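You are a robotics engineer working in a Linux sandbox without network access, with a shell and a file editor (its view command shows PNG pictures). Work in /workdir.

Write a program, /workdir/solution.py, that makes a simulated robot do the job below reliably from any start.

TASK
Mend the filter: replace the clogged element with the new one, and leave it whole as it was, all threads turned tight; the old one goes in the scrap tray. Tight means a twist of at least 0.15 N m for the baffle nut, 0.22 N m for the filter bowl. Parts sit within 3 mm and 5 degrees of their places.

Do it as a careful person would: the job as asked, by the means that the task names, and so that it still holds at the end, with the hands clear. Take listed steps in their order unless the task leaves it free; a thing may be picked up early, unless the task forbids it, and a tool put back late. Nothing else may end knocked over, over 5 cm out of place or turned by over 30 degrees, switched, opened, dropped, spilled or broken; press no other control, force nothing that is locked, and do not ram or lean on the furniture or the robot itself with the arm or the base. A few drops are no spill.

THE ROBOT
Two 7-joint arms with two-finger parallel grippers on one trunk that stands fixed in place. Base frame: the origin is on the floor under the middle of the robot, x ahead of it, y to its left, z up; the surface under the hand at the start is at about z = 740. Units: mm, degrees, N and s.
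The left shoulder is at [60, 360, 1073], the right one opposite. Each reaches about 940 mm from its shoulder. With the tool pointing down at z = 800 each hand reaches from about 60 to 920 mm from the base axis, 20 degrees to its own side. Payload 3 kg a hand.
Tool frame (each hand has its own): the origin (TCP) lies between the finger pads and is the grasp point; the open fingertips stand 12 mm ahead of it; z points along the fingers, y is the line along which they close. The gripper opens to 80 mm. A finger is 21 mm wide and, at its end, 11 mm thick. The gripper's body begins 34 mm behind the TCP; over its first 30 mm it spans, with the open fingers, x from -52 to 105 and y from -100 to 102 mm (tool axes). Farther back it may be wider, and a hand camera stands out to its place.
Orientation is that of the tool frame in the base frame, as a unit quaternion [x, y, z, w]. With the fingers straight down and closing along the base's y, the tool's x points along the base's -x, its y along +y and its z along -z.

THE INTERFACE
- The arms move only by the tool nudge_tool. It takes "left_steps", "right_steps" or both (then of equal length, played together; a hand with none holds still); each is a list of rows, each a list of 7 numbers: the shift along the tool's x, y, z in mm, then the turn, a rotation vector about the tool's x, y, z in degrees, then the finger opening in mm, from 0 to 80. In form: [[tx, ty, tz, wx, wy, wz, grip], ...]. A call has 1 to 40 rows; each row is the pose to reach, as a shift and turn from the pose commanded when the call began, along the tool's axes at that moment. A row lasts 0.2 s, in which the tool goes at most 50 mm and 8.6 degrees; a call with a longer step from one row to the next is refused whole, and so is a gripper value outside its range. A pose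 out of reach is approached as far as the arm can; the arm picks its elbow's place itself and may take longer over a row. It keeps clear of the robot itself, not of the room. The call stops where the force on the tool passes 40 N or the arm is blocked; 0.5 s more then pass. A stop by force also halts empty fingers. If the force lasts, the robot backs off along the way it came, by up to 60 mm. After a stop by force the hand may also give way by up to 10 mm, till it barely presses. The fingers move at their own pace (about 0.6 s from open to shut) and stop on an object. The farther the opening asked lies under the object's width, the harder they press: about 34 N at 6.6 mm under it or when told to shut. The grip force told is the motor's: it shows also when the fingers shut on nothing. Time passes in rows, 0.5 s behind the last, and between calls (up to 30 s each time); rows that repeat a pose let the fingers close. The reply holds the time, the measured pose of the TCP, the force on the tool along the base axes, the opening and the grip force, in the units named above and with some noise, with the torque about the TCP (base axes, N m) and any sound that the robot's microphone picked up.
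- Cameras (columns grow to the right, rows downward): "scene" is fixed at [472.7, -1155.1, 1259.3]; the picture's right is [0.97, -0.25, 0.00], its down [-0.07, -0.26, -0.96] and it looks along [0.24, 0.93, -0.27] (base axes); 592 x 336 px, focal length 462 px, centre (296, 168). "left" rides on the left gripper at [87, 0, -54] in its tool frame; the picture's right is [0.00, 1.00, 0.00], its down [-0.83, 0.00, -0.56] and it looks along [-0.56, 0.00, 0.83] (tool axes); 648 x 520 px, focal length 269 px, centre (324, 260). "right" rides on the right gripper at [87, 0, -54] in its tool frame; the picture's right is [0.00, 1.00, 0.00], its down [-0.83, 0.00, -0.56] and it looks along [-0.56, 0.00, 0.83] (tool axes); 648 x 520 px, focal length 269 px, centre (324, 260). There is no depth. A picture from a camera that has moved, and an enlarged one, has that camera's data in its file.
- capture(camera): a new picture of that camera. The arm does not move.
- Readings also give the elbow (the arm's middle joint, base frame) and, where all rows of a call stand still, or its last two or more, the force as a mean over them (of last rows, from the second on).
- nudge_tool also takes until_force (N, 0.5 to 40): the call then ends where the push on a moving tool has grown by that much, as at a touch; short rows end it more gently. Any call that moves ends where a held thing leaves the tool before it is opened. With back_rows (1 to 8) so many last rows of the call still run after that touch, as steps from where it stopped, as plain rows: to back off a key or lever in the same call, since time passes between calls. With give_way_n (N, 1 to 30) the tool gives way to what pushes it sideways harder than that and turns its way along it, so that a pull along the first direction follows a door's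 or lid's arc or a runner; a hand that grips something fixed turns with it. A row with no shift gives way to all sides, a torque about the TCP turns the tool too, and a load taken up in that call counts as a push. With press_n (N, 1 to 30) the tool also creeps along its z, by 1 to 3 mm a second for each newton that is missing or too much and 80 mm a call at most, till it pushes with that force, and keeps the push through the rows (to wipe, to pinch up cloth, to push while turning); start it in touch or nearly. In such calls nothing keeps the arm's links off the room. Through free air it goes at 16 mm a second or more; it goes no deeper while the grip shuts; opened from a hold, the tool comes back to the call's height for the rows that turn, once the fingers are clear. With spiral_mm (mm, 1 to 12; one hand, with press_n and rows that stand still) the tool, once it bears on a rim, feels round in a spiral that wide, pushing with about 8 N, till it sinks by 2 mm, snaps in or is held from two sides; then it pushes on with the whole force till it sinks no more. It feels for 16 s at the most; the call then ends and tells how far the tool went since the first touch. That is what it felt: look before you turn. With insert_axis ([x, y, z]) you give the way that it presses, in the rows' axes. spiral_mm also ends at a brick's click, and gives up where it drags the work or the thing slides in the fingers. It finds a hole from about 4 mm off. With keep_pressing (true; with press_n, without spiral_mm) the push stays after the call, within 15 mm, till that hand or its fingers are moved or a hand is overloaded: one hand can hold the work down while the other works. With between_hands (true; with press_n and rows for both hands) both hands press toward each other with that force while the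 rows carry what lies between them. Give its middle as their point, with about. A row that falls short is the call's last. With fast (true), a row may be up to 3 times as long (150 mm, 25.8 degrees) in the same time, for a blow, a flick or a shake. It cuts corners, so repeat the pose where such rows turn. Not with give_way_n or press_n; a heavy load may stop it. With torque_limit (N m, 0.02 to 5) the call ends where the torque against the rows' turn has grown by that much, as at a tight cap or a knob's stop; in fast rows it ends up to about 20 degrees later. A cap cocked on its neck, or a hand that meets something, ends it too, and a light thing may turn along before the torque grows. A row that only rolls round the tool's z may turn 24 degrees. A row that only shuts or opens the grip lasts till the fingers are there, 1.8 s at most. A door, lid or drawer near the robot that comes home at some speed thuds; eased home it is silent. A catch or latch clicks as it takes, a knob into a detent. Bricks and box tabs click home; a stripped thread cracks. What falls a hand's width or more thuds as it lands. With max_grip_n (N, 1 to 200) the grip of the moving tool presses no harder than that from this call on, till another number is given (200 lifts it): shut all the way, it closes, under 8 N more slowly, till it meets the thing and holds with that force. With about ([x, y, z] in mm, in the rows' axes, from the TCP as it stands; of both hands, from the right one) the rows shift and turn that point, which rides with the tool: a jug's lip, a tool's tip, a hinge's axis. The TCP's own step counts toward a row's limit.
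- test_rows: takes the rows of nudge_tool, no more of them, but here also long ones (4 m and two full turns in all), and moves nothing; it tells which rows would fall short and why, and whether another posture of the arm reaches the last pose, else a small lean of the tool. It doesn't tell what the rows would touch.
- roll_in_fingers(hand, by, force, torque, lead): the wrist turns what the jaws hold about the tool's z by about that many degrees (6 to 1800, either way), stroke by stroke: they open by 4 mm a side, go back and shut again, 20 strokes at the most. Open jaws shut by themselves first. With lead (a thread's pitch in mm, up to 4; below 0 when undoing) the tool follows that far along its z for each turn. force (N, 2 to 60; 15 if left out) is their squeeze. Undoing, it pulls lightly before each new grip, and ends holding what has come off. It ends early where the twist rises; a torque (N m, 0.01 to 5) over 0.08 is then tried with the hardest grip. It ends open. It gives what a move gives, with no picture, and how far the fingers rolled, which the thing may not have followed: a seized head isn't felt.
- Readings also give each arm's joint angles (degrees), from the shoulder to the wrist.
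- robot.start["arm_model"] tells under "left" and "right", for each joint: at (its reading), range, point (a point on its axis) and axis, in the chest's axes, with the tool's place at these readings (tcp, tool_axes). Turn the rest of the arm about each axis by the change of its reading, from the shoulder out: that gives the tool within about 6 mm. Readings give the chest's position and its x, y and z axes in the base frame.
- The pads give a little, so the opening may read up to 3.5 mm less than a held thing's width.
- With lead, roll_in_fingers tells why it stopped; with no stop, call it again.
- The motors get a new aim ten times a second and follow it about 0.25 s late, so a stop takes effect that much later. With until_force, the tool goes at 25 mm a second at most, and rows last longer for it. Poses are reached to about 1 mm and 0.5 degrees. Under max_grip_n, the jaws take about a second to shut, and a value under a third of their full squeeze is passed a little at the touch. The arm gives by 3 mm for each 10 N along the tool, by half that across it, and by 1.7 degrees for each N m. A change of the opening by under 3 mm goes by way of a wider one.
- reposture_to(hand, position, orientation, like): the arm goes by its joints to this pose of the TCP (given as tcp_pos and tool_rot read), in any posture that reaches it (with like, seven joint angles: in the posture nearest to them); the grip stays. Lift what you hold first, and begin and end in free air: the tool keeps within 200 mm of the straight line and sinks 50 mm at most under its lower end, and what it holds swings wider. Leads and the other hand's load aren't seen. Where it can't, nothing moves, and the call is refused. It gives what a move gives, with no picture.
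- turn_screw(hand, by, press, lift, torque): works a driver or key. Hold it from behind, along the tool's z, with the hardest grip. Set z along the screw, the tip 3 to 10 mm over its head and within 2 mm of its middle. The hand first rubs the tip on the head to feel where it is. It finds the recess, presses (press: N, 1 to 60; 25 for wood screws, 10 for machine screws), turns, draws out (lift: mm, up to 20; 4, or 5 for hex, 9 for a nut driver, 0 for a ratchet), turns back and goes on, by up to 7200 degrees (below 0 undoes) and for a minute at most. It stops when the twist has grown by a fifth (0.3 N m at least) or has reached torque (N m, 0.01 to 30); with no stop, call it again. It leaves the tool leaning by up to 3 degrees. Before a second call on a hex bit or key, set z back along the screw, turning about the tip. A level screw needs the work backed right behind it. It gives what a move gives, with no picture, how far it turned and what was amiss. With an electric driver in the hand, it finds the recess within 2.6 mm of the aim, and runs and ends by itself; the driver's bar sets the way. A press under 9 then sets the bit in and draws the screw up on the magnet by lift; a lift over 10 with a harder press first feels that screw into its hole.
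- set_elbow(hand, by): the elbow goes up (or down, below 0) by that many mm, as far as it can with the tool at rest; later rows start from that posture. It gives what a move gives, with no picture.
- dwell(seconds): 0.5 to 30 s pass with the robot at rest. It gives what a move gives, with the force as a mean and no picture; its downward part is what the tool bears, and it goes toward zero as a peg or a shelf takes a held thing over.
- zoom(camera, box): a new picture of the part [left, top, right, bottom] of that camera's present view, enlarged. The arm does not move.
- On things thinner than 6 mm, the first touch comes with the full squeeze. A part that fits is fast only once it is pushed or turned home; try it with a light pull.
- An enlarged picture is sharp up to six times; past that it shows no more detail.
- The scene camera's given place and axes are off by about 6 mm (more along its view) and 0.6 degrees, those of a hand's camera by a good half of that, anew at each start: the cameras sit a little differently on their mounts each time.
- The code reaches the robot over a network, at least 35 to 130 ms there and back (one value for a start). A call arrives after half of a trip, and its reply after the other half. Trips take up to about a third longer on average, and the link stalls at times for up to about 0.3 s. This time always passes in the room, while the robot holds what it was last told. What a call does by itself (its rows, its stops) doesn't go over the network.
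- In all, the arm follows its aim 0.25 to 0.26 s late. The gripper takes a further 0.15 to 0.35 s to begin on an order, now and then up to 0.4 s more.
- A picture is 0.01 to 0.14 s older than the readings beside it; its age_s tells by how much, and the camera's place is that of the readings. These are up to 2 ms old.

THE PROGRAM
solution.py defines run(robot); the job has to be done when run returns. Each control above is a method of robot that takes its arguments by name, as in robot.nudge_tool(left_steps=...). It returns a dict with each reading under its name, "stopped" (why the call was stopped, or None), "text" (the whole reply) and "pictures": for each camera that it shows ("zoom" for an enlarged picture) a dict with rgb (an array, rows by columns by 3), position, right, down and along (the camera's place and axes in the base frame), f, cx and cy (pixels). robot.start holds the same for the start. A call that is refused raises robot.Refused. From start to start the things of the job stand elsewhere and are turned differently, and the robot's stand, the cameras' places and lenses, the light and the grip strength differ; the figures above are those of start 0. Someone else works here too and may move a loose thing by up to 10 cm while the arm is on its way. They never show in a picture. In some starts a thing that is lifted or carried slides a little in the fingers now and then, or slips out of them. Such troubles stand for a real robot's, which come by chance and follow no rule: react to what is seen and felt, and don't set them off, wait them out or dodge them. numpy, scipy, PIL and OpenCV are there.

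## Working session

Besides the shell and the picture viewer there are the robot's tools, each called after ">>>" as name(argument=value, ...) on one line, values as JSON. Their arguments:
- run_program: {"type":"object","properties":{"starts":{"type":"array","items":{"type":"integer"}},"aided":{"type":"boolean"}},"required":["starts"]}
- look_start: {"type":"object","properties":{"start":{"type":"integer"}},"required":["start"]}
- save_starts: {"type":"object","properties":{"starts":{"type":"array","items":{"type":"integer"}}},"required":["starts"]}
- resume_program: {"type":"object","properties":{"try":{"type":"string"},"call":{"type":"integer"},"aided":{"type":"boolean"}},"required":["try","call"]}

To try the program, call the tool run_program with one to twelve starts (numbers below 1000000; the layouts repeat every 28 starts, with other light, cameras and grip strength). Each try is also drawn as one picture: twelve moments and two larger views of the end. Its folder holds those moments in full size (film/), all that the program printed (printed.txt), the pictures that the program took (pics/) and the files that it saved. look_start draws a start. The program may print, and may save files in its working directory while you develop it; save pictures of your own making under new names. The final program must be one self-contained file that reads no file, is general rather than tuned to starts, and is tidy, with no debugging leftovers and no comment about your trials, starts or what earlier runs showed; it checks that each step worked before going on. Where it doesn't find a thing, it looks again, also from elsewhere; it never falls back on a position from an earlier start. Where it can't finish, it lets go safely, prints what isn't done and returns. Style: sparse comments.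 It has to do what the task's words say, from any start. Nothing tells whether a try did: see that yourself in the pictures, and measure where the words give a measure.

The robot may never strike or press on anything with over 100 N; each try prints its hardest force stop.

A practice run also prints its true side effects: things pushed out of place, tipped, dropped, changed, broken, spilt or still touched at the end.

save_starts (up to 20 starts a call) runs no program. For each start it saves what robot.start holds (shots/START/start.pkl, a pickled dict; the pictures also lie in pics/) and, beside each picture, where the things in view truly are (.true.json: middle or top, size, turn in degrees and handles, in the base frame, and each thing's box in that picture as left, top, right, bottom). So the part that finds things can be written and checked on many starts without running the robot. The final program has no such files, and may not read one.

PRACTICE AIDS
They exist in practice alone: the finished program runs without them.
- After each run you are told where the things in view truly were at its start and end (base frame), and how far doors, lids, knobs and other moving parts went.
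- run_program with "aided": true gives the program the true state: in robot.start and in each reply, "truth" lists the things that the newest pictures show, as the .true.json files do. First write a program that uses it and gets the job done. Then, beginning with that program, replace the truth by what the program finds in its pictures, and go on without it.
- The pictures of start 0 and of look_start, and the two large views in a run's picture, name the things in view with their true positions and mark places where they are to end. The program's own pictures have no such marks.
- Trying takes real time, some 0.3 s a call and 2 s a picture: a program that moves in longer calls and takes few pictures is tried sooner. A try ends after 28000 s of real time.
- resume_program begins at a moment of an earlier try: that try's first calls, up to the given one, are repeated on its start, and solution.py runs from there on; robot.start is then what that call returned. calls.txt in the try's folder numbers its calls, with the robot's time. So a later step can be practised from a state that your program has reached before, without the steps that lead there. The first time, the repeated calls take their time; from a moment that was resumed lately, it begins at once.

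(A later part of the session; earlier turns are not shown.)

```bash
cd /workdir && ls && cat build.sh && wc -l src/*.py dev.py && cat src/a_base.py src/b_vision.py
```

```text
build.sh
dev.py
dv.py
e1.py
e10.py
e2.py
e3.py
e4.py
e5.py
e6.py
e7.py
e8.py
e9.py
lib0.py
lib1.py
mont.py
pics
runs
shots
solution.py
src
src_v1
start0
tab.py
vis.py
#!/bin/bash
cd /workdir
cat src/a_base.py src/b_vision.py src/c_map.py src/d_arm.py src/e_job.py > vis.py
if [ "$1" = final ]; then cp vis.py solution.py; else cat vis.py dev.py > solution.py; fi
python3 -m pyflakes vis.py 2>/dev/null; python3 -c "import solution" && wc -l vis.py
  124 src/a_base.py
  273 src/b_vision.py
  148 src/c_map.py
  212 src/d_arm.py
  424 src/e_job.py
  114 dev.py
 1295 total
"""Replace the element of the air filter: take it apart, scrap the old element, build it up again."""
from dataclasses import dataclass, replace

import cv2
import numpy as np
from scipy import ndimage
from scipy.spatial.transform import Rotation as Rot

TABLE = 740.0
UP = np.array([0.0, 0.0, 1.0])
DOWN = Rot.from_quat([0, 1, 0, 0])
BENCH = (480, 1000, -700, 460)  # x and y range that is searched and mapped
HEAD = TABLE + 56
TRAY_FLOOR, TRAY_RIM = TABLE + 4, TABLE + 31
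FILTER_BODY = ((52, HEAD), (22, HEAD + 10), (3, HEAD + 60))  # radius and top of head, thread and stud
PICTURE = np.array([648, 520])
ABOVE_FINGERS = 332  # picture rows that the open fingers never reach
GAPE = 22  # how much wider than a part the fingers open
STANDOFF = 60
SIDES = (-45, 45, 125, -125)  # turns of the hand from which to look
TRIES = 8


class Failed(Exception):
    """The job cannot go on."""


class Retry(Exception):
    """A step went amiss and may be tried again."""


@dataclass(frozen=True)
class Part:
    """A round part; heights count along its axis from its foot."""
    name: str
    spot: tuple       # (colour, radius, height) of the patch that is searched for
    look: tuple       # (colour, radius, from, to) of each piece that the cameras see
    body: tuple       # (radius, from, to) of each piece that takes up room
    hold: float       # height of the TCP in the grip
    width: float      # opening in that grip
    seat: float       # height of its foot above the table when fitted
    lean_ok: float    # tilt from which it safely drops back on its foot
    squeeze: float
    sure: float = 0.7  # outline score from which a close look is believed
    bore: float = 0.0
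    either_way: bool = False
    pitch: float = 0.0
    turns: float = 0.0
    tight: float = 0.0

    @property
    def radius(self):
        return max(r for r, _, _ in self.body)

    @property
    def length(self):
        return self.body[-1][2]

    def drop(self, rise):
        """How far its lowest point lies under its middle, given the upward share of its axis."""
        flat = np.sqrt(np.maximum(1 - rise ** 2, 0))
        return np.max([r * flat - (z - self.length / 2) * rise for r, *ends in self.body for z in ends], axis=0)


GUARD = Part('bowl guard', ('blue', 28, 38), (('blue', 27.6, 0, 75.5),), ((28.5, 0, 76),),
             hold=72, width=57, seat=56, lean_ok=18, squeeze=22, sure=0.6, either_way=True)
BOWL = Part('filter bowl', ('brass', 7, 87), (('dark', 24, 0, 10), ('glass', 24, 10, 80), ('brass', 5.2, 85.5, 90.5), ('dark', 4, 91, 101)),
            ((24, 0, 80), (7, 80, 102)), hold=71, width=47, seat=56, lean_ok=10, squeeze=25,
            pitch=2.0, turns=3.0, tight=0.22)
NUT = Part('baffle nut', ('dark', 13, 6), (('dark', 16.5, 0, 3.5), ('dark', 10.5, 3.5, 19)),
           ((16.5, 0, 3.5), (10.5, 3.5, 19)), hold=18, width=21, seat=102, lean_ok=30, squeeze=22,
           pitch=1.0, turns=6.0, tight=0.15)
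OLD = Part('clogged element', ('brown', 13, 20), (('brown', 13.5, 0, 36),), ((13.5, 0, 36),),
           hold=27, width=26, seat=66, lean_ok=18, squeeze=16, either_way=True)
NEW = replace(OLD, name='new element', spot=('pale', 13, 26), look=(('white', 13.5, 0, 36),), bore=8.5)


@dataclass
class Pose:
    """Middle and foot-to-top axis of a part, with how well the pictures bear it out."""
    mid: np.ndarray
    axis: np.ndarray
    score: float = 0.0
    turn: float = 0.0  # about its axis, since the start

    @property
    def tilt(self):
        return float(np.degrees(np.arccos(np.clip(self.axis[2], -1, 1))))

    def at(self, part, height):
        return self.mid + self.axis * (height - part.length / 2)

    def lowest(self, part):
        return self.mid[2] - part.drop(self.axis[2])


def standing(part, foot, turn=0.0):
    return Pose(np.asarray(foot, float) + UP * part.length / 2, UP, turn=turn)


def unit(v):
    v = np.asarray(v, float)
    return v / np.maximum(np.linalg.norm(v, axis=-1, keepdims=True), 1e-9)


def norm(v):
    return float(np.linalg.norm(v))


def wrap(angle, period=360.0):
    return (angle + period / 2) % period - period / 2


def heading(angle):
    return np.array([np.cos(np.radians(angle)), np.sin(np.radians(angle))])


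def bearing(v):
    return float(np.degrees(np.arctan2(v[1], v[0])))


def ramp(x, lo, hi):
    return np.clip((x - lo) / (hi - lo), 0, 1)


# ---------------------------------------------------------------- pictures

class Camera:
    """What is learnt about one camera: its colour cast and how it sits on its mount."""

    def __init__(self):
        self.cast = None
        self.shift = np.zeros(3)
        self.turn = np.zeros(3)


class View:
    """One picture, with soft masks for the colours of the job, judged against the table's colour."""

    def __init__(self, pic, camera, rows=None, level=None):
        self.camera = camera
        self.f, self.centre = float(pic['f']), np.array([pic['cx'], pic['cy']], float)
        self.given_eye = np.array(pic['position'], float)
        self.given_axes = np.array([pic['right'], pic['down'], pic['along']], float)
        self.aim()
        self.masks = {}
        logs = np.log(cv2.GaussianBlur(pic['rgb'].astype(np.float32), (0, 0), 0.8) + 2)
        tint, light = logs[:rows, :, [0, 2]] - logs[:rows, :, [1]], logs.mean(-1)
        self.size = np.array(tint.shape[1::-1])
        if camera.cast is None:
            camera.cast = self.table_tint(tint)
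        self.u, self.v = np.moveaxis(tint - camera.cast, -1, 0).copy()
        bare = np.hypot(self.u, self.v) < 0.04
        if level is None:
            self.all_light = light - np.median(light[:rows][bare] if bare.mean() > 0.04 else light)
        else:
            self.all_light = light - np.median(light) + level
        self.light = self.all_light[:rows]

    def table_tint(self, tint):
        x, y = np.mgrid[560:900:5, -400:250:5]
        uv, _ = self.project(np.dstack([x, y, np.full(x.shape, TABLE)]).reshape(-1, 3))
        uv = uv[np.all((uv > 0) & (uv < self.size - 1), axis=1)].astype(int)
        seen = tint[uv[:, 1], uv[:, 0]]
        cast = np.median(seen, axis=0)
        return np.median(seen[np.linalg.norm(seen - cast, axis=1) < 0.08], axis=0).astype(np.float32)

    def aim(self):
        self.eye = self.given_eye + self.camera.shift @ self.given_axes
        self.axes = Rot.from_rotvec(self.camera.turn).as_matrix().T @ self.given_axes

    def project(self, points):
        q = (points - self.eye) @ self.axes.T
        depth = np.maximum(q[..., 2], 1.0)
        return self.centre - 0.5 + self.f * q[..., :2] / depth[..., None], depth

    def mask(self, colour):
        if colour not in self.masks:
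            u, v, light = self.u, self.v, self.light
            grey = np.hypot(u - 0.11, v + 0.15)
            self.masks[colour] = {
                'table': lambda: ramp(np.hypot(u, v), 0.085, 0.055) * ramp(light, -1.0, -0.8),
                'blue': lambda: ramp(v - u, 0.25, 0.5) * ramp(v, 0.1, 0.2),
                'red': lambda: ramp(u + v, 0.3, 0.6) * ramp(u, 0.5, 0.7),
                'green': lambda: ramp(-u, 0.1, 0.25) * ramp(-v, 0.25, 0.45),
                'white': lambda: ramp(u - v, 0.07, 0.19) * ramp(grey, 0.2, 0.14) * ramp(light, -1.15, -0.85),
                'pale': lambda: self.mask('white') * ramp(light, -0.6, -0.1),
                'brown': lambda: ramp(u - v, 0.35, 0.65) * ramp(u + v, 0.5, 0.25) * ramp(light, 0.0, -0.25)
                * ramp(u, 0.15, 0.25),
                'brass': lambda: ramp(-v, 0.35, 0.6) * ramp(u, 0.0, 0.12) * ramp(u + v, 0.0, -0.2),
                'dark': lambda: ramp(light, -0.45, -0.85) * ramp(grey, 0.45, 0.3),
            }[colour]().astype(np.float32)
        return self.masks[colour]

    def sample(self, image, uv, outside=0.0):
        flat = np.clip(uv, -9, 9999).astype(np.float32).reshape(-1, 2)
        pad = np.zeros((-len(flat) % 1024, 2), np.float32)
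        out = cv2.remap(image, np.vstack([flat, pad]).reshape(-1, 1024, 2), None, cv2.INTER_LINEAR,
                        borderMode=cv2.BORDER_CONSTANT, borderValue=outside)
        return out.ravel()[:len(flat)].reshape(uv.shape[:-1])

    def colour_at(self, colour, points, outside=0.0):
        return self.sample(self.mask(colour), self.project(points)[0], outside)


ARC = np.linspace(-1, 1, 19)
SIDE = np.linspace(0, 1, 14)[1:-1]
RING = np.array([[*heading(a), 0] for a in range(0, 360, 18)])
ALONG = np.concatenate([0 * ARC, SIDE, 0 * ARC + 1, SIDE[::-1]])


def crosses(eye, points, radius, z0, z1, reach):
    """Whether the sight lines through points, in a part's own axes, meet a cylinder within so many of their lengths."""
    ray = points - eye
    ends = np.sort([(z - eye[..., 2]) / np.where(ray[..., 2] == 0, 1e-6, ray[..., 2]) for z in (z0, z1)], axis=0)
    t = np.clip(-eye[..., 0] * ray[..., 0] / (ray[..., 0] ** 2 + ray[..., 1] ** 2 + 1e-6), ends[0], np.minimum(ends[1], reach))
    return (ends[0] < reach) & (np.hypot(eye[..., 0] + t * ray[..., 0], t * ray[..., 1]) < radius)


def outline_score(view, part, mids, axes, gap):
    """For many poses at once: the share of the part's outline that has its colour within and not without."""
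    foot = mids - axes * part.length / 2
    sight = view.eye - foot
    height = np.sum(sight * axes, axis=1, keepdims=True)
    across = sight - height * axes
    away = np.linalg.norm(across, axis=1, keepdims=True)
    frame = np.stack([unit(across), np.cross(axes, unit(across)), axes], axis=1)
    eye = np.dstack([away, 0 * away, height])
    gap = max(gap, 0.9 * norm(sight[0]) / view.f)
    score = total = 0.0
    for piece in part.look:
        colour, radius, z0, z1 = piece
        if colour == 'glass':
            continue
        half = np.arccos(np.clip(radius / np.maximum(away, 1e-6), 0, 1))
        near, far = half * ARC, np.pi - (np.pi - half) * ARC
        angle = np.hstack([np.where(height < z0, far, near), half + 0 * SIDE,
                           np.where(height > z1, far, near)[:, ::-1], -half + 0 * SIDE])
        ring = np.stack([np.cos(angle), np.sin(angle), 0 * angle], axis=-1)
        edge = ring * radius + np.outer(z0 + ALONG * (z1 - z0), UP)
        out = (ring + np.outer(2 * ALONG - 1, UP)) * min(gap, 0.6 * radius, 0.5 * (z1 - z0))
        inner, outer = (view.project(foot[:, None] + (edge + side * out) @ frame)[0] for side in (-1, 1))
        weight = np.linalg.norm(np.roll(inner + outer, 1, axis=1) - np.roll(inner + outer, -1, axis=1), axis=-1)
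        for other in part.look:
            if other is not piece:
                points, reach = (edge + 0.5 * out, 9) if other[0] == colour else (edge - out, 1)
                weight *= ~crosses(eye, points, *other[1:], reach)
        inside = view.sample(view.mask(colour), inner, 0.5)
        outside = view.sample(view.mask(colour), outer, 0.5)
        score = score + np.sum(weight * (inside - outside - 0.2 * (1 - inside)), axis=1)
        total = total + weight.sum(axis=1)
    if part.bore:
        face = foot + axes * part.length * (height > part.length / 2)
        facing = abs(np.sum(unit(view.eye - face) * axes, axis=1))
        for radius, inward in ((part.bore, 1), (part.radius, -1)):
            (lit, depth), (dim, _) = (view.project(face[:, None] + (RING * (radius + side * min(gap, 2.5))) @ frame)
                                      for side in (inward, -inward))
            step = np.tanh((view.sample(view.light, lit) - view.sample(view.light, dim)) / 0.3)
            weight = 30 * facing * radius * view.f / depth[:, 0]
            score = score + weight * np.mean(step * view.sample(view.mask(part.look[0][0]), lit), axis=1)
            total = total + weight
    return score / np.maximum(total, 1e-6)


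def seeing(views, point):
    return [v for v in views if np.all(abs(v.project(point)[0] - v.size / 2) < v.size / 2)]


def agreement(views, part, mids, axes, gap, count):
    """Mean outline score of the best few views, since the others may be blocked."""
    scores = [outline_score(v, part, mids, axes, gap) for v in views] + [np.zeros(len(mids))] * (count - len(views))
    return np.sort(scores, axis=0)[-count:].mean(axis=0)


def fit(views, part, guess, shifts, tilts=(), rounds=16):
    """Refine a pose by a shrinking random search along the given shift (mm) and tilt (radian) vectors."""
    shifts, tilts = np.reshape(shifts, (-1, 3)), np.reshape(tilts, (-1, 3))
    k, n = len(shifts), len(shifts) + len(tilts)
    rng = np.random.default_rng(0)
    mean, cov = np.zeros(n), np.eye(n)
    count, views = min(3, len(views)), seeing(views, guess.mid)

    def poses(x):
        return guess.mid + x[:, :k] @ shifts, unit(guess.axis + x[:, k:] @ tilts)

    gap = min(4.0, 0.8 * np.linalg.norm(shifts, axis=1).max())
    for gap in np.maximum(gap * 0.85 ** np.arange(rounds), 0.3):
        x = rng.multivariate_normal(mean, cov, 50 * n)
        x[0] = mean
        mids, axes = poses(x)
        best = x[np.argsort(-agreement(views, part, mids, axes, gap, max(count, len(views) - 2)))[:6 * n]]
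        cov = 0.25 * cov + 0.75 * (best - mean).T @ (best - mean) / len(best)
        mean = best.mean(axis=0)
    pose = Pose(*(a[0] for a in poses(mean[None])))
    if part.either_way and pose.axis[2] < 0:
        pose.axis = -pose.axis
    pose.score = float(agreement(views, part, pose.mid[None], pose.axis[None], 1.5, count)[0])
    return pose


def fit_free(views, part, guess, spread=4.0, tilt=0.15):
    a = unit(np.cross(guess.axis, [0.6, 0.7, 0.39]))
    return fit(views, part, guess, spread * np.eye(3), tilt * np.array([a, np.cross(guess.axis, a)]), 20)


AXES = unit([a for a in np.ndindex(3, 3, 3) if a != (1, 1, 1)] - np.ones(3))


def search(views, part, low, high):
    """Likely poses of a part between two corners, the best first."""
    colour, radius, height = part.spot
    step = min(6.0, 0.7 * radius)
    grid = np.stack(np.meshgrid(*map(np.arange, low, high, [step] * 3), indexing='ij'), axis=-1).astype(np.float32)
    pro, con = np.zeros((2,) + grid.shape[:3], np.float32)
    for view in views:
        uv = view.project(grid)[0]
        pro += view.sample(view.mask(colour), uv)
        con += view.sample(2 * view.mask('table') + 0.25 * (1 - view.mask(colour)), uv)
    votes = (pro / (pro + con + 0.5)) ** 2 * (pro > 1.2)
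    size = round(3.4 * radius / step)
    large = ndimage.maximum_filter(ndimage.minimum_filter(votes > 0.2, (size, size, 1)), (size + 4, size + 4, 3))
    peak = ndimage.gaussian_filter(votes * ~large, 0.5 * radius / step)
    tops = np.argwhere((peak == ndimage.maximum_filter(peak, (5, 5, 7))) & (peak > 0.03))
    rng, guesses, upright = np.random.default_rng(0), [], np.tile(UP, (100, 1))
    for top in grid[tuple(tops[np.argsort(-peak[tuple(tops.T)])[:64]].T)]:
        for axes, on_floor in ((upright, True), (upright, False), (np.repeat(AXES, 8, axis=0), False)):
            mids = top + axes * (part.length / 2 - height) + rng.normal(0, 0.35 * radius, axes.shape)
            if on_floor:
                mids[:, 2] = low[2] + part.length / 2
            scores = agreement(seeing(views, top), part, mids, axes, 4.0, min(3, len(views)))
            guesses.append(Pose(mids[scores.argmax()], axes[scores.argmax()], scores.max()))
    guesses = [fit(views, part, g, 3 * np.eye(3), rounds=5) for g in best_first(guesses)[:16] if g.score > 0.05]
    return best_first(fit_free(views, part, g, tilt=0.2) for g in best_first(guesses)[:5])


def best_first(poses):
    return sorted(poses, key=lambda pose: -pose.score)


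def settle(views, part, pose):
    """Correct a fit by what is known of how things come to rest."""
    across, on_table = 2 * np.eye(3)[:2], abs(pose.lowest(part) - TABLE) < 5
    if abs(pose.axis[2]) > 0.988:
        axis, shifts, tilts = UP * np.sign(pose.axis[2]), across if on_table else 2 * np.eye(3), ()
    elif on_table and abs(pose.tilt - 90) < 10 and part is not NUT:
        axis = unit(pose.axis * [1, 1, 0])
        shifts, tilts = across, 0.05 * np.cross(UP, axis)
    else:
        return pose
    height = TABLE + part.drop(axis[2]) if on_table else pose.mid[2]
    return fit(views, part, Pose(np.array([*pose.mid[:2], height]), axis), shifts, tilts)


def scrutinise(views, part, guess):
    """Fit a pose to close views. It is scored by the best two of them, each allowed its own small error."""
    pose = fit_free(views, part, guess, 3.0, 0.08)
    scores = sorted(fit([view], part, pose, view.axes[:2], rounds=6).score for view in views)
    return replace(settle(views, part, pose), score=float(np.mean(scores[-2:])))


def window_turn(views, pose):
    """The bearing of the guard's six windows, which repeats every 60 degrees."""
    angles = np.arange(0, 360, 2.0)
    normals = np.column_stack([heading(angles).T, 0 * angles])
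    ring, total = pose.at(GUARD, 33) + 27.8 * normals, 0j
    for view in views:
        facing = np.maximum(np.sum(normals[:, :2] * unit((view.eye - ring)[:, :2]), axis=1) - 0.4, 0)
        blue = view.colour_at('blue', ring)
        total += np.sum(facing * (np.average(blue, weights=facing + 1e-9) - blue) * np.exp(6j * np.radians(angles)))
    return float(np.degrees(np.angle(total)) / 6)


def calibrate(views, guard):
    """Solve for the guard's place and the hand cameras' mounts from where each picture puts the guard."""
    cameras = list({id(v.camera): v.camera for v in views}.values())
    n = 3 + 6 * len(cameras)
    prior = np.diag([0.01, 0.01, 2.0] + ([1 / 3.0] * 3 + [1 / 0.006] * 3) * len(cameras))
    rows, sums = [prior], [prior @ np.r_[guard.mid, np.zeros(n - 3)]]
    for view in views:
        seen = fit([view], GUARD, guard, 5 * np.eye(3), rounds=22)
        if seen.score < 0.45:
            continue
        q = view.axes @ (seen.mid - view.eye)
        sight = unit(seen.mid - view.eye)
        weight = (np.eye(3) - np.outer(sight, sight)) / 0.6 + np.outer(sight, sight) / (0.6 + (norm(q) / 170) ** 2)
        row = np.zeros((3, n))
        k = 3 + 6 * cameras.index(view.camera)
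        row[:, :3] = np.eye(3)
        row[:, k:k + 3] = -view.given_axes.T
        row[:, k + 3:k + 6] = -view.given_axes.T @ np.cross(np.eye(3), q).T
        rows.append(weight @ row)
        sums.append(weight @ (view.given_eye + q @ view.given_axes))
    x = np.linalg.lstsq(np.vstack(rows), np.concatenate(sums), rcond=None)[0]
    for k, camera in enumerate(cameras):
        camera.shift, camera.turn = x[3 + 6 * k:6 + 6 * k], x[6 + 6 * k:9 + 6 * k]
    return x[:3], len(rows) - 1
```

```bash
cd /workdir && cat src/c_map.py src/d_arm.py
```

```text
# ---------------------------------------------------------------- the bench

CELL = 2.0
CELLS = np.dstack(np.mgrid[BENCH[0]:BENCH[1]:CELL, BENCH[2]:BENCH[3]:CELL]).astype(np.float32)
MARGINS = ((0, 20.0), (3, 2.0), (7, 0.7), (13, 0.25))  # gap in mm, and the cost of being nearer


def level(z):
    return np.dstack([CELLS, np.full(CELLS.shape[:2], z, np.float32)])


def distance_to(point):
    return np.linalg.norm(CELLS - point[:2], axis=-1)


def cell_of(points):
    index = np.rint((points[..., :2] - CELLS[0, 0]) / CELL).astype(int)
    return np.clip(index[..., 0], 0, CELLS.shape[0] - 1), np.clip(index[..., 1], 0, CELLS.shape[1] - 1)


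def swell(heights, gap):
    return cv2.dilate(heights, cv2.getStructuringElement(cv2.MORPH_ELLIPSE, (2 * round(gap / CELL) + 1,) * 2)) + gap


def rims(part, pose, grow=0.0):
    """For each piece of a part, points round both its ends."""
    a = unit(np.cross(pose.axis, [0.6, 0.7, 0.39]))
    ring = RING[:, :2] @ [a, np.cross(pose.axis, a)]
    return [np.vstack([pose.at(part, z) + (r + grow) * ring for z in (z0 - grow, z1 + grow)])
            for r, z0, z1 in part.body]


def cover(shape, corners):
    hull = cv2.convexHull(np.rint(np.clip(corners, -9999, 9999)).astype(np.int32))
    return cv2.fillConvexPoly(np.zeros(shape, np.float32), hull, 1.0)


def carve(views, poses):
    """The heights that the pictures leave possible, apart from the known parts."""
    known = []
    for view in views:
        known.append(np.zeros_like(view.light))
        for part, pose in poses.items():
            for uv, depth in map(view.project, rims(part, pose, 3.0)):
                known[-1] += cover(view.light.shape, uv) * (depth.min() > 1)
    grid = level(TABLE)[::2, ::2]
    heights, solid = grid[..., 2].copy(), np.ones(grid.shape[:2], bool)
    for z in np.r_[3:60:4, 60:215:10]:
        points = grid[solid] + z * UP
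        free, seen = np.zeros((2, len(points)))
        for view, mask in zip(views, known):
            uv = view.project(points)[0]
            behind = view.mask('table') + view.mask('green') * (z > 15) + view.mask('red') * (z > 31)
            free += view.sample(behind, uv) > 0.6
            seen += view.sample(1 - mask, uv) > 0.5
        solid[solid] = (free < 1 + (seen > 5)) & (seen > 0)
        if not solid.any():
            break
        heights[solid] = TABLE + z + 2
    return cv2.resize(ndimage.median_filter(heights, 3), CELLS.shape[1::-1], interpolation=cv2.INTER_NEAREST)


def find_tray(views):
    """The corners of the red tray, if all of it is seen."""
    rim = level(TABLE + 22)
    red = sum(v.colour_at('red', rim) for v in views)
    labels, count = ndimage.label((red > 0.6) & (red > 1.5 * sum(v.colour_at('table', rim) for v in views)))
    if count:
        box = cv2.minAreaRect(CELLS[labels == np.bincount(labels.ravel())[1:].argmax() + 1])
        if 90 < min(box[1]) < 135 and 120 < max(box[1]) < 165:
            return cv2.boxPoints(box)
    return None


def cells_under(points):
    return cover(CELLS.shape[:2], (points[:, 1::-1] - CELLS[0, 0, ::-1]) / CELL) > 0


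class Bench:
    """Where the parts are, and how high everything else stands."""

    def __init__(self):
        self.poses = {}
        self.filter = self.tray = None
        self.fixed = level(TABLE + 190)[..., 2].copy()

    def seated(self, part):
        return standing(part, [*self.filter, TABLE + part.seat])

    def on_filter(self, part, pose=None):
        pose = pose or self.poses[part]
        return pose.tilt < 12 and norm(pose.mid[:2] - self.filter) < 7 and pose.at(part, 0)[2] > HEAD - 6

    def in_tray(self, part):
        pose = self.poses[part]
        inset = cv2.pointPolygonTest(self.tray, pose.mid[:2].tolist(), True)
        return inset > 12 and pose.lowest(part) < TRAY_FLOOR + 10

    def landing(self, part, pose):
        """Where to look first for a part that slipped from this pose."""
        if norm(pose.mid[:2] - self.filter) < 30:
            return replace(self.seated(part), turn=pose.turn)
        return standing(part, [*pose.at(part, 0)[:2], TABLE], pose.turn)

    def survey(self, views):
        heights = carve(views, self.poses)
        off = (CELLS[..., 0] < self.filter[0] - 185) | (CELLS[..., 1] > self.filter[1] + 280)
        heights[off] = TABLE
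        out = distance_to(self.filter)
        heights[out < 82] = np.where(swell(heights, 2) > TABLE + 2, np.clip(heights, TABLE + 10, None), TABLE)[out < 82]
        heights[(out < 82) & (heights > TABLE + 34)] = TABLE + 34
        for radius, top in FILTER_BODY:
            heights[out < radius] = top
        self.fixed = heights

    def heights(self, *but):
        heights = self.fixed.copy()
        if self.tray is not None:
            heights[cells_under(self.tray)] = TRAY_RIM
            heights[cells_under(0.72 * self.tray + 0.28 * self.tray.mean(axis=0))] = TRAY_FLOOR
        for part, pose in self.poses.items():
            for points in rims(part, pose) if part not in but else ():
                under = cells_under(points)
                heights[under] = np.maximum(heights[under], points[:, 2].max())
        return heights

    def crowding(self, points, part, pose):
        """A cost for how near each set of points comes to things while a part is handled at this pose."""
        nested = [other for other in self.poses if self.on_filter(other) and self.on_filter(part, pose)]
        heights, cells = self.heights(part, *nested), cell_of(points)
        return sum(cost * np.sqrt(np.sum(points[..., 2] < swell(heights, gap)[cells], axis=-1))
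                   for gap, cost in MARGINS)

    def free_spot(self, part, shoulder):
        """A place on the table near the filter with room round it for the hand."""
        heights = self.heights(part)
        low = ndimage.distance_transform_edt(heights < TABLE + 3) * CELL
        tall = ndimage.distance_transform_edt(heights < TABLE + 45) * CELL
        cost = (0.15 * distance_to(self.filter) + np.maximum(115 - tall, 0)
                + 3 * np.maximum(part.radius + 35 - low, 0) + 3 * np.maximum(distance_to(shoulder) - 740, 0)
                + 3 * np.maximum(self.filter[0] - 140 - CELLS[..., 0], 0)
                + 3 * np.maximum(abs(CELLS[..., 1] - self.filter[1] + 10) - 220, 0))
        for other, pose in self.poses.items():
            if other is not part:
                cost += np.maximum(135 - distance_to(pose.mid), 0)
        return standing(part, [*CELLS[np.unravel_index(cost.argmin(), cost.shape)], TABLE])


# ---------------------------------------------------------------- the arms

def block(x, y, z, spacing=8):
    edges = [np.linspace(a, b, 2 + int((b - a) / s)) for (a, b), s in zip((x, y, z), (spacing, spacing, 26))]
    return np.stack(np.meshgrid(*edges), axis=-1).reshape(-1, 3)


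HAND = np.vstack([block((-22, 22), (-102, 102), (-40, -34))[1::2], block((-28, 28), (-102, 102), (-100, -50), 14),
                  block((-52, -28), (-18, 18), (-85, -44)), block((28, 103), (-14, 14), (-70, -46)),
                  block((103, 112), (-14, 14), (-85, -56)), block((-55, 55), (-55, 55), (-230, -105), 28)])
FINGER = np.vstack([block((-10.5, 10.5), (1, 13), (-10, 12), 6), block((-10.5, 10.5), (8, 26), (-34, -22))])
PITCHES = np.arange(-130, 131, 5)


def hand_points(opening):
    finger = FINGER + [0, opening / 2, 0]
    return np.vstack([HAND, finger, finger * [1, -1, 1]])


def frames(axis, pitches, turns=range(0, 360, 15)):
    """Tool frames that close squarely across an axis, by turn about it and by pitch away from it."""
    side = unit(np.cross(UP, axis)) if abs(axis[2]) < 0.9999 else np.array([0.0, 1.0, 0.0])
    base = np.column_stack([np.cross(axis, side), side, -axis])
    about = Rot.from_rotvec(np.outer(turns, axis), degrees=True).as_matrix()
    return about[:, None] @ base @ Rot.from_rotvec(np.outer(pitches, [0, 1, 0]), degrees=True).as_matrix()


def leant(lean):
    return Rot.from_rotvec([lean[1], -lean[0], 0], degrees=True)


def yaw_and_lean(rot):
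    z = rot.apply(UP)
    lean = np.degrees(np.arctan2(norm(z[:2]), -z[2])) * unit(z[:2])
    return bearing((leant(lean).inv() * rot).apply([-1, 0, 0])), lean


@dataclass
class Aim:
    """A pose of the tool: pointing down, turned by yaw (not wrapped), then leant toward base x and y."""
    p: np.ndarray
    yaw: float
    lean: np.ndarray

    @property
    def rot(self):
        return leant(self.lean) * Rot.from_euler('z', self.yaw, degrees=True) * DOWN

    def moved(self, shift):
        return replace(self, p=self.p + shift)

    def back(self, distance):
        return self.moved(self.rot.apply([0, 0, -distance]))

    def at_least(self, z):
        return self.moved(UP * max(z - self.p[2], 0))

    def angle_to(self, other):
        return abs(other.yaw - self.yaw) + norm(other.lean - self.lean)

    def toward(self, other, t):
        return Aim(self.p + t * (other.p - self.p), self.yaw + t * (other.yaw - self.yaw),
                   self.lean + t * (other.lean - self.lean))

    def way_to(self, other, step, turn):
        n = int(np.ceil(max(norm(other.p - self.p) / step, self.angle_to(other) / turn, 1)))
        return [self.toward(other, (i + 1) / n) for i in range(n)]


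class Arm:
    def __init__(self, robot, side):
        self.robot, self.side = robot, side
        self.sign = 1 if side == 'left' else -1
        self.shoulder = np.array(robot.start['chest position']) + [60, 360 * self.sign, 0]
        self.camera = Camera()
        self.reply = robot.start
        self.aim = self.measured()
        self.opening = 80.0
        self.load = self.grasp = None  # the part held, and its pose in the tool's frame
        self.slipped = None
        self.heard = ''

    def reading(self, name):
        return self.reply[f'{self.side}_{name}']

    def measured(self):
        p = np.array(self.reading('tcp_pos'), float)
        yaw, lean = yaw_and_lean(Rot.from_quat(self.reading('tool_rot')))
        by_joint = bearing(p - self.shoulder) + self.sign * self.reading('joint angles')[6]
        return Aim(p, by_joint + wrap(yaw - by_joint), lean)

    def middle_yaw(self, p):
        """The yaw at which the last joint is in the middle of its range."""
        return bearing(p - self.shoulder) - 45 * self.sign

    def aim_of(self, p, frame):
        yaw, lean = yaw_and_lean(Rot.from_matrix(frame))
        return Aim(p, self.middle_yaw(p) + wrap(yaw - self.middle_yaw(p)), lean)

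    def strain(self, p, frame):
        """A cost for how near tool poses lie to the arm's limits; infinite beyond them."""
        z = frame[..., 2]
        span = p - 207 * z - self.shoulder
        out = unit(span - z * np.sum(span * z, axis=-1, keepdims=True))
        stretch = np.linalg.norm(span - 88 * out, axis=-1)
        twist = np.degrees(np.arctan2(-np.sum(out * frame[..., 1], axis=-1), -np.sum(out * frame[..., 0], axis=-1)))
        joint = abs(wrap(self.sign * twist + 45))
        outward = np.sum(z[..., :2] * unit(span[..., :2]), axis=-1)
        cost = 4 * ramp(stretch, 680, 708) + 2 * ramp(joint, 100, 145) + 6 * ramp(outward, 0.4, 0.8)
        return np.where((stretch > 708) | (joint > 145) | (z[..., 2] > -0.55), np.inf, cost)

    def rows(self, way):
        inverse = self.aim.rot.inv()
        return {f'{self.side}_steps': [[*inverse.apply(a.p - self.aim.p).tolist(),
                                        *(inverse * a.rot).as_rotvec(degrees=True).tolist(), float(self.opening)]
                                       for a in way]}

    def can_reach(self, goal):
        above = goal.at_least(min(self.aim.p[2], TABLE + 160))
        try:
            return 'every row is in reach' in self.robot.test_rows(**self.rows(self.aim.way_to(above, 200, 45) + [goal]))
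        except self.robot.Refused:
            return False

    def go(self, goal=None, opening=None, step=40.0, turn=8.0, hold=0, **options):
        """Move in a straight line. Tells whether a touch or a twist ended the move."""
        self.opening = self.opening if opening is None else min(opening, 80.0)
        goal, misses = goal or self.aim, 0
        while misses < 3:
            way = self.aim.way_to(goal, min(step, 25) if self.load else step, turn)
            way += way[-1:] * hold
            size = int(min(40, 170 / turn)) if self.aim.angle_to(goal) > 170 else 40
            self.reply = self.robot.nudge_tool(**self.rows(way[:size]), **options)
            self.heard += str(self.reply.get('heard') or '')
            self.aim, real = way[:size][-1], self.measured()
            astray = norm(real.p - self.aim.p) > 6 or real.angle_to(self.aim) > 4
            if self.reply['stopped'] or astray or 'press_n' in options:
                self.aim = real
            elif norm(self.reading('wrist_force')) < 2.5:
                self.aim = self.aim.toward(real, 0.4)
            self.check_load()
            if self.reply['stopped'] or 'press_n' in options:
                if options.keys() & {'until_force', 'torque_limit', 'press_n'}:
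                    return True
                break
            if len(way) <= size and not astray:
                return False
            misses += astray
        raise Retry(f'the {self.side} arm did not arrive ({self.reply["stopped"] or "out of reach"})')

    def check_load(self):
        if self.load and self.reading('grip_width') < self.load.width - 8:
            self.slipped, self.load = self.load, None
            raise Retry(f'the {self.slipped.name} slipped from the fingers')

    def close_on(self, part, pose):
        self.go(opening=0, hold=6, max_grip_n=part.squeeze)
        width = self.reading('grip_width')
        if not -4 < width - part.width < (14 if part is NUT else 4):
            self.go(opening=part.width + GAPE, hold=3)
            raise Retry(f'the fingers shut to {width:.0f} mm, which is not the {part.name}')
        inverse = self.aim.rot.inv()
        self.load = part
        self.grasp = Pose(inverse.apply(pose.mid - self.aim.p) * [1, 0, 1], inverse.apply(pose.axis),
                          turn=pose.turn - self.aim.yaw)

    def load_pose(self):
        rot = self.aim.rot
        return Pose(self.aim.p + rot.apply(self.grasp.mid), rot.apply(self.grasp.axis), turn=self.grasp.turn + self.aim.yaw)

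    def load_is_down(self, height):
        """Whether the load reaches down to a height, if need be by having slid in the fingers."""
        pose = self.load_pose()
        if pose.lowest(self.load) > height:
            seen = fit([self.view(None)], self.load, pose, [6 * UP, self.aim.rot.apply([0, 1.5, 0])], rounds=12)
            slide = pose.mid[2] - seen.mid[2]
            if seen.score > 0.25 and 2 < slide < 22:
                self.grasp.mid -= self.aim.rot.inv().apply(slide * UP)
        return self.load_pose().lowest(self.load) <= height

    def press(self, force, **options):
        self.go(hold=3, press_n=force, insert_axis=self.aim.rot.inv().apply(-UP).tolist(), **options)

    def release(self):
        part, self.load = self.load, None
        self.go(opening=max(part.width, self.reading('grip_width')) + GAPE, hold=3)
        self.aim = self.measured()

    def roll(self, **options):
        """Turn what is between the jaws; gives the angle and the reason for stopping."""
        self.reply = self.robot.roll_in_fingers(hand=self.side, **options)
        self.aim = self.measured()
        self.opening = 0.0 if self.reading('gripper_force') > 3 else min(self.reading('grip_width'), 80.0)
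        return self.reply

    def twist(self):
        """The torque about the vertical, as a mean of several readings."""
        return np.mean([self.robot.dwell(seconds=0.5)[f'{self.side}_wrist_torque'][2] for _ in range(6)])

    def view(self, rows=ABOVE_FINGERS):
        return View(self.robot.capture(camera=self.side)['pictures'][self.side], self.camera, rows)

    def close_up(self, wide, point, radius):
        """An enlarged picture round a point, lit like the wide one."""
        uv, depth = wide.project(point)
        half = np.clip(radius * wide.f / depth, 45, 165) * np.array([1.25, 1.0])
        uv = np.clip(uv, half, PICTURE - half)
        left, top, right, bottom = box = np.r_[uv - half, uv + half].astype(int).tolist()
        pic = self.robot.zoom(camera=self.side, box=box)['pictures']['zoom']
        return View(pic, self.camera, level=np.median(wide.all_light[top:bottom, left:right]))
```

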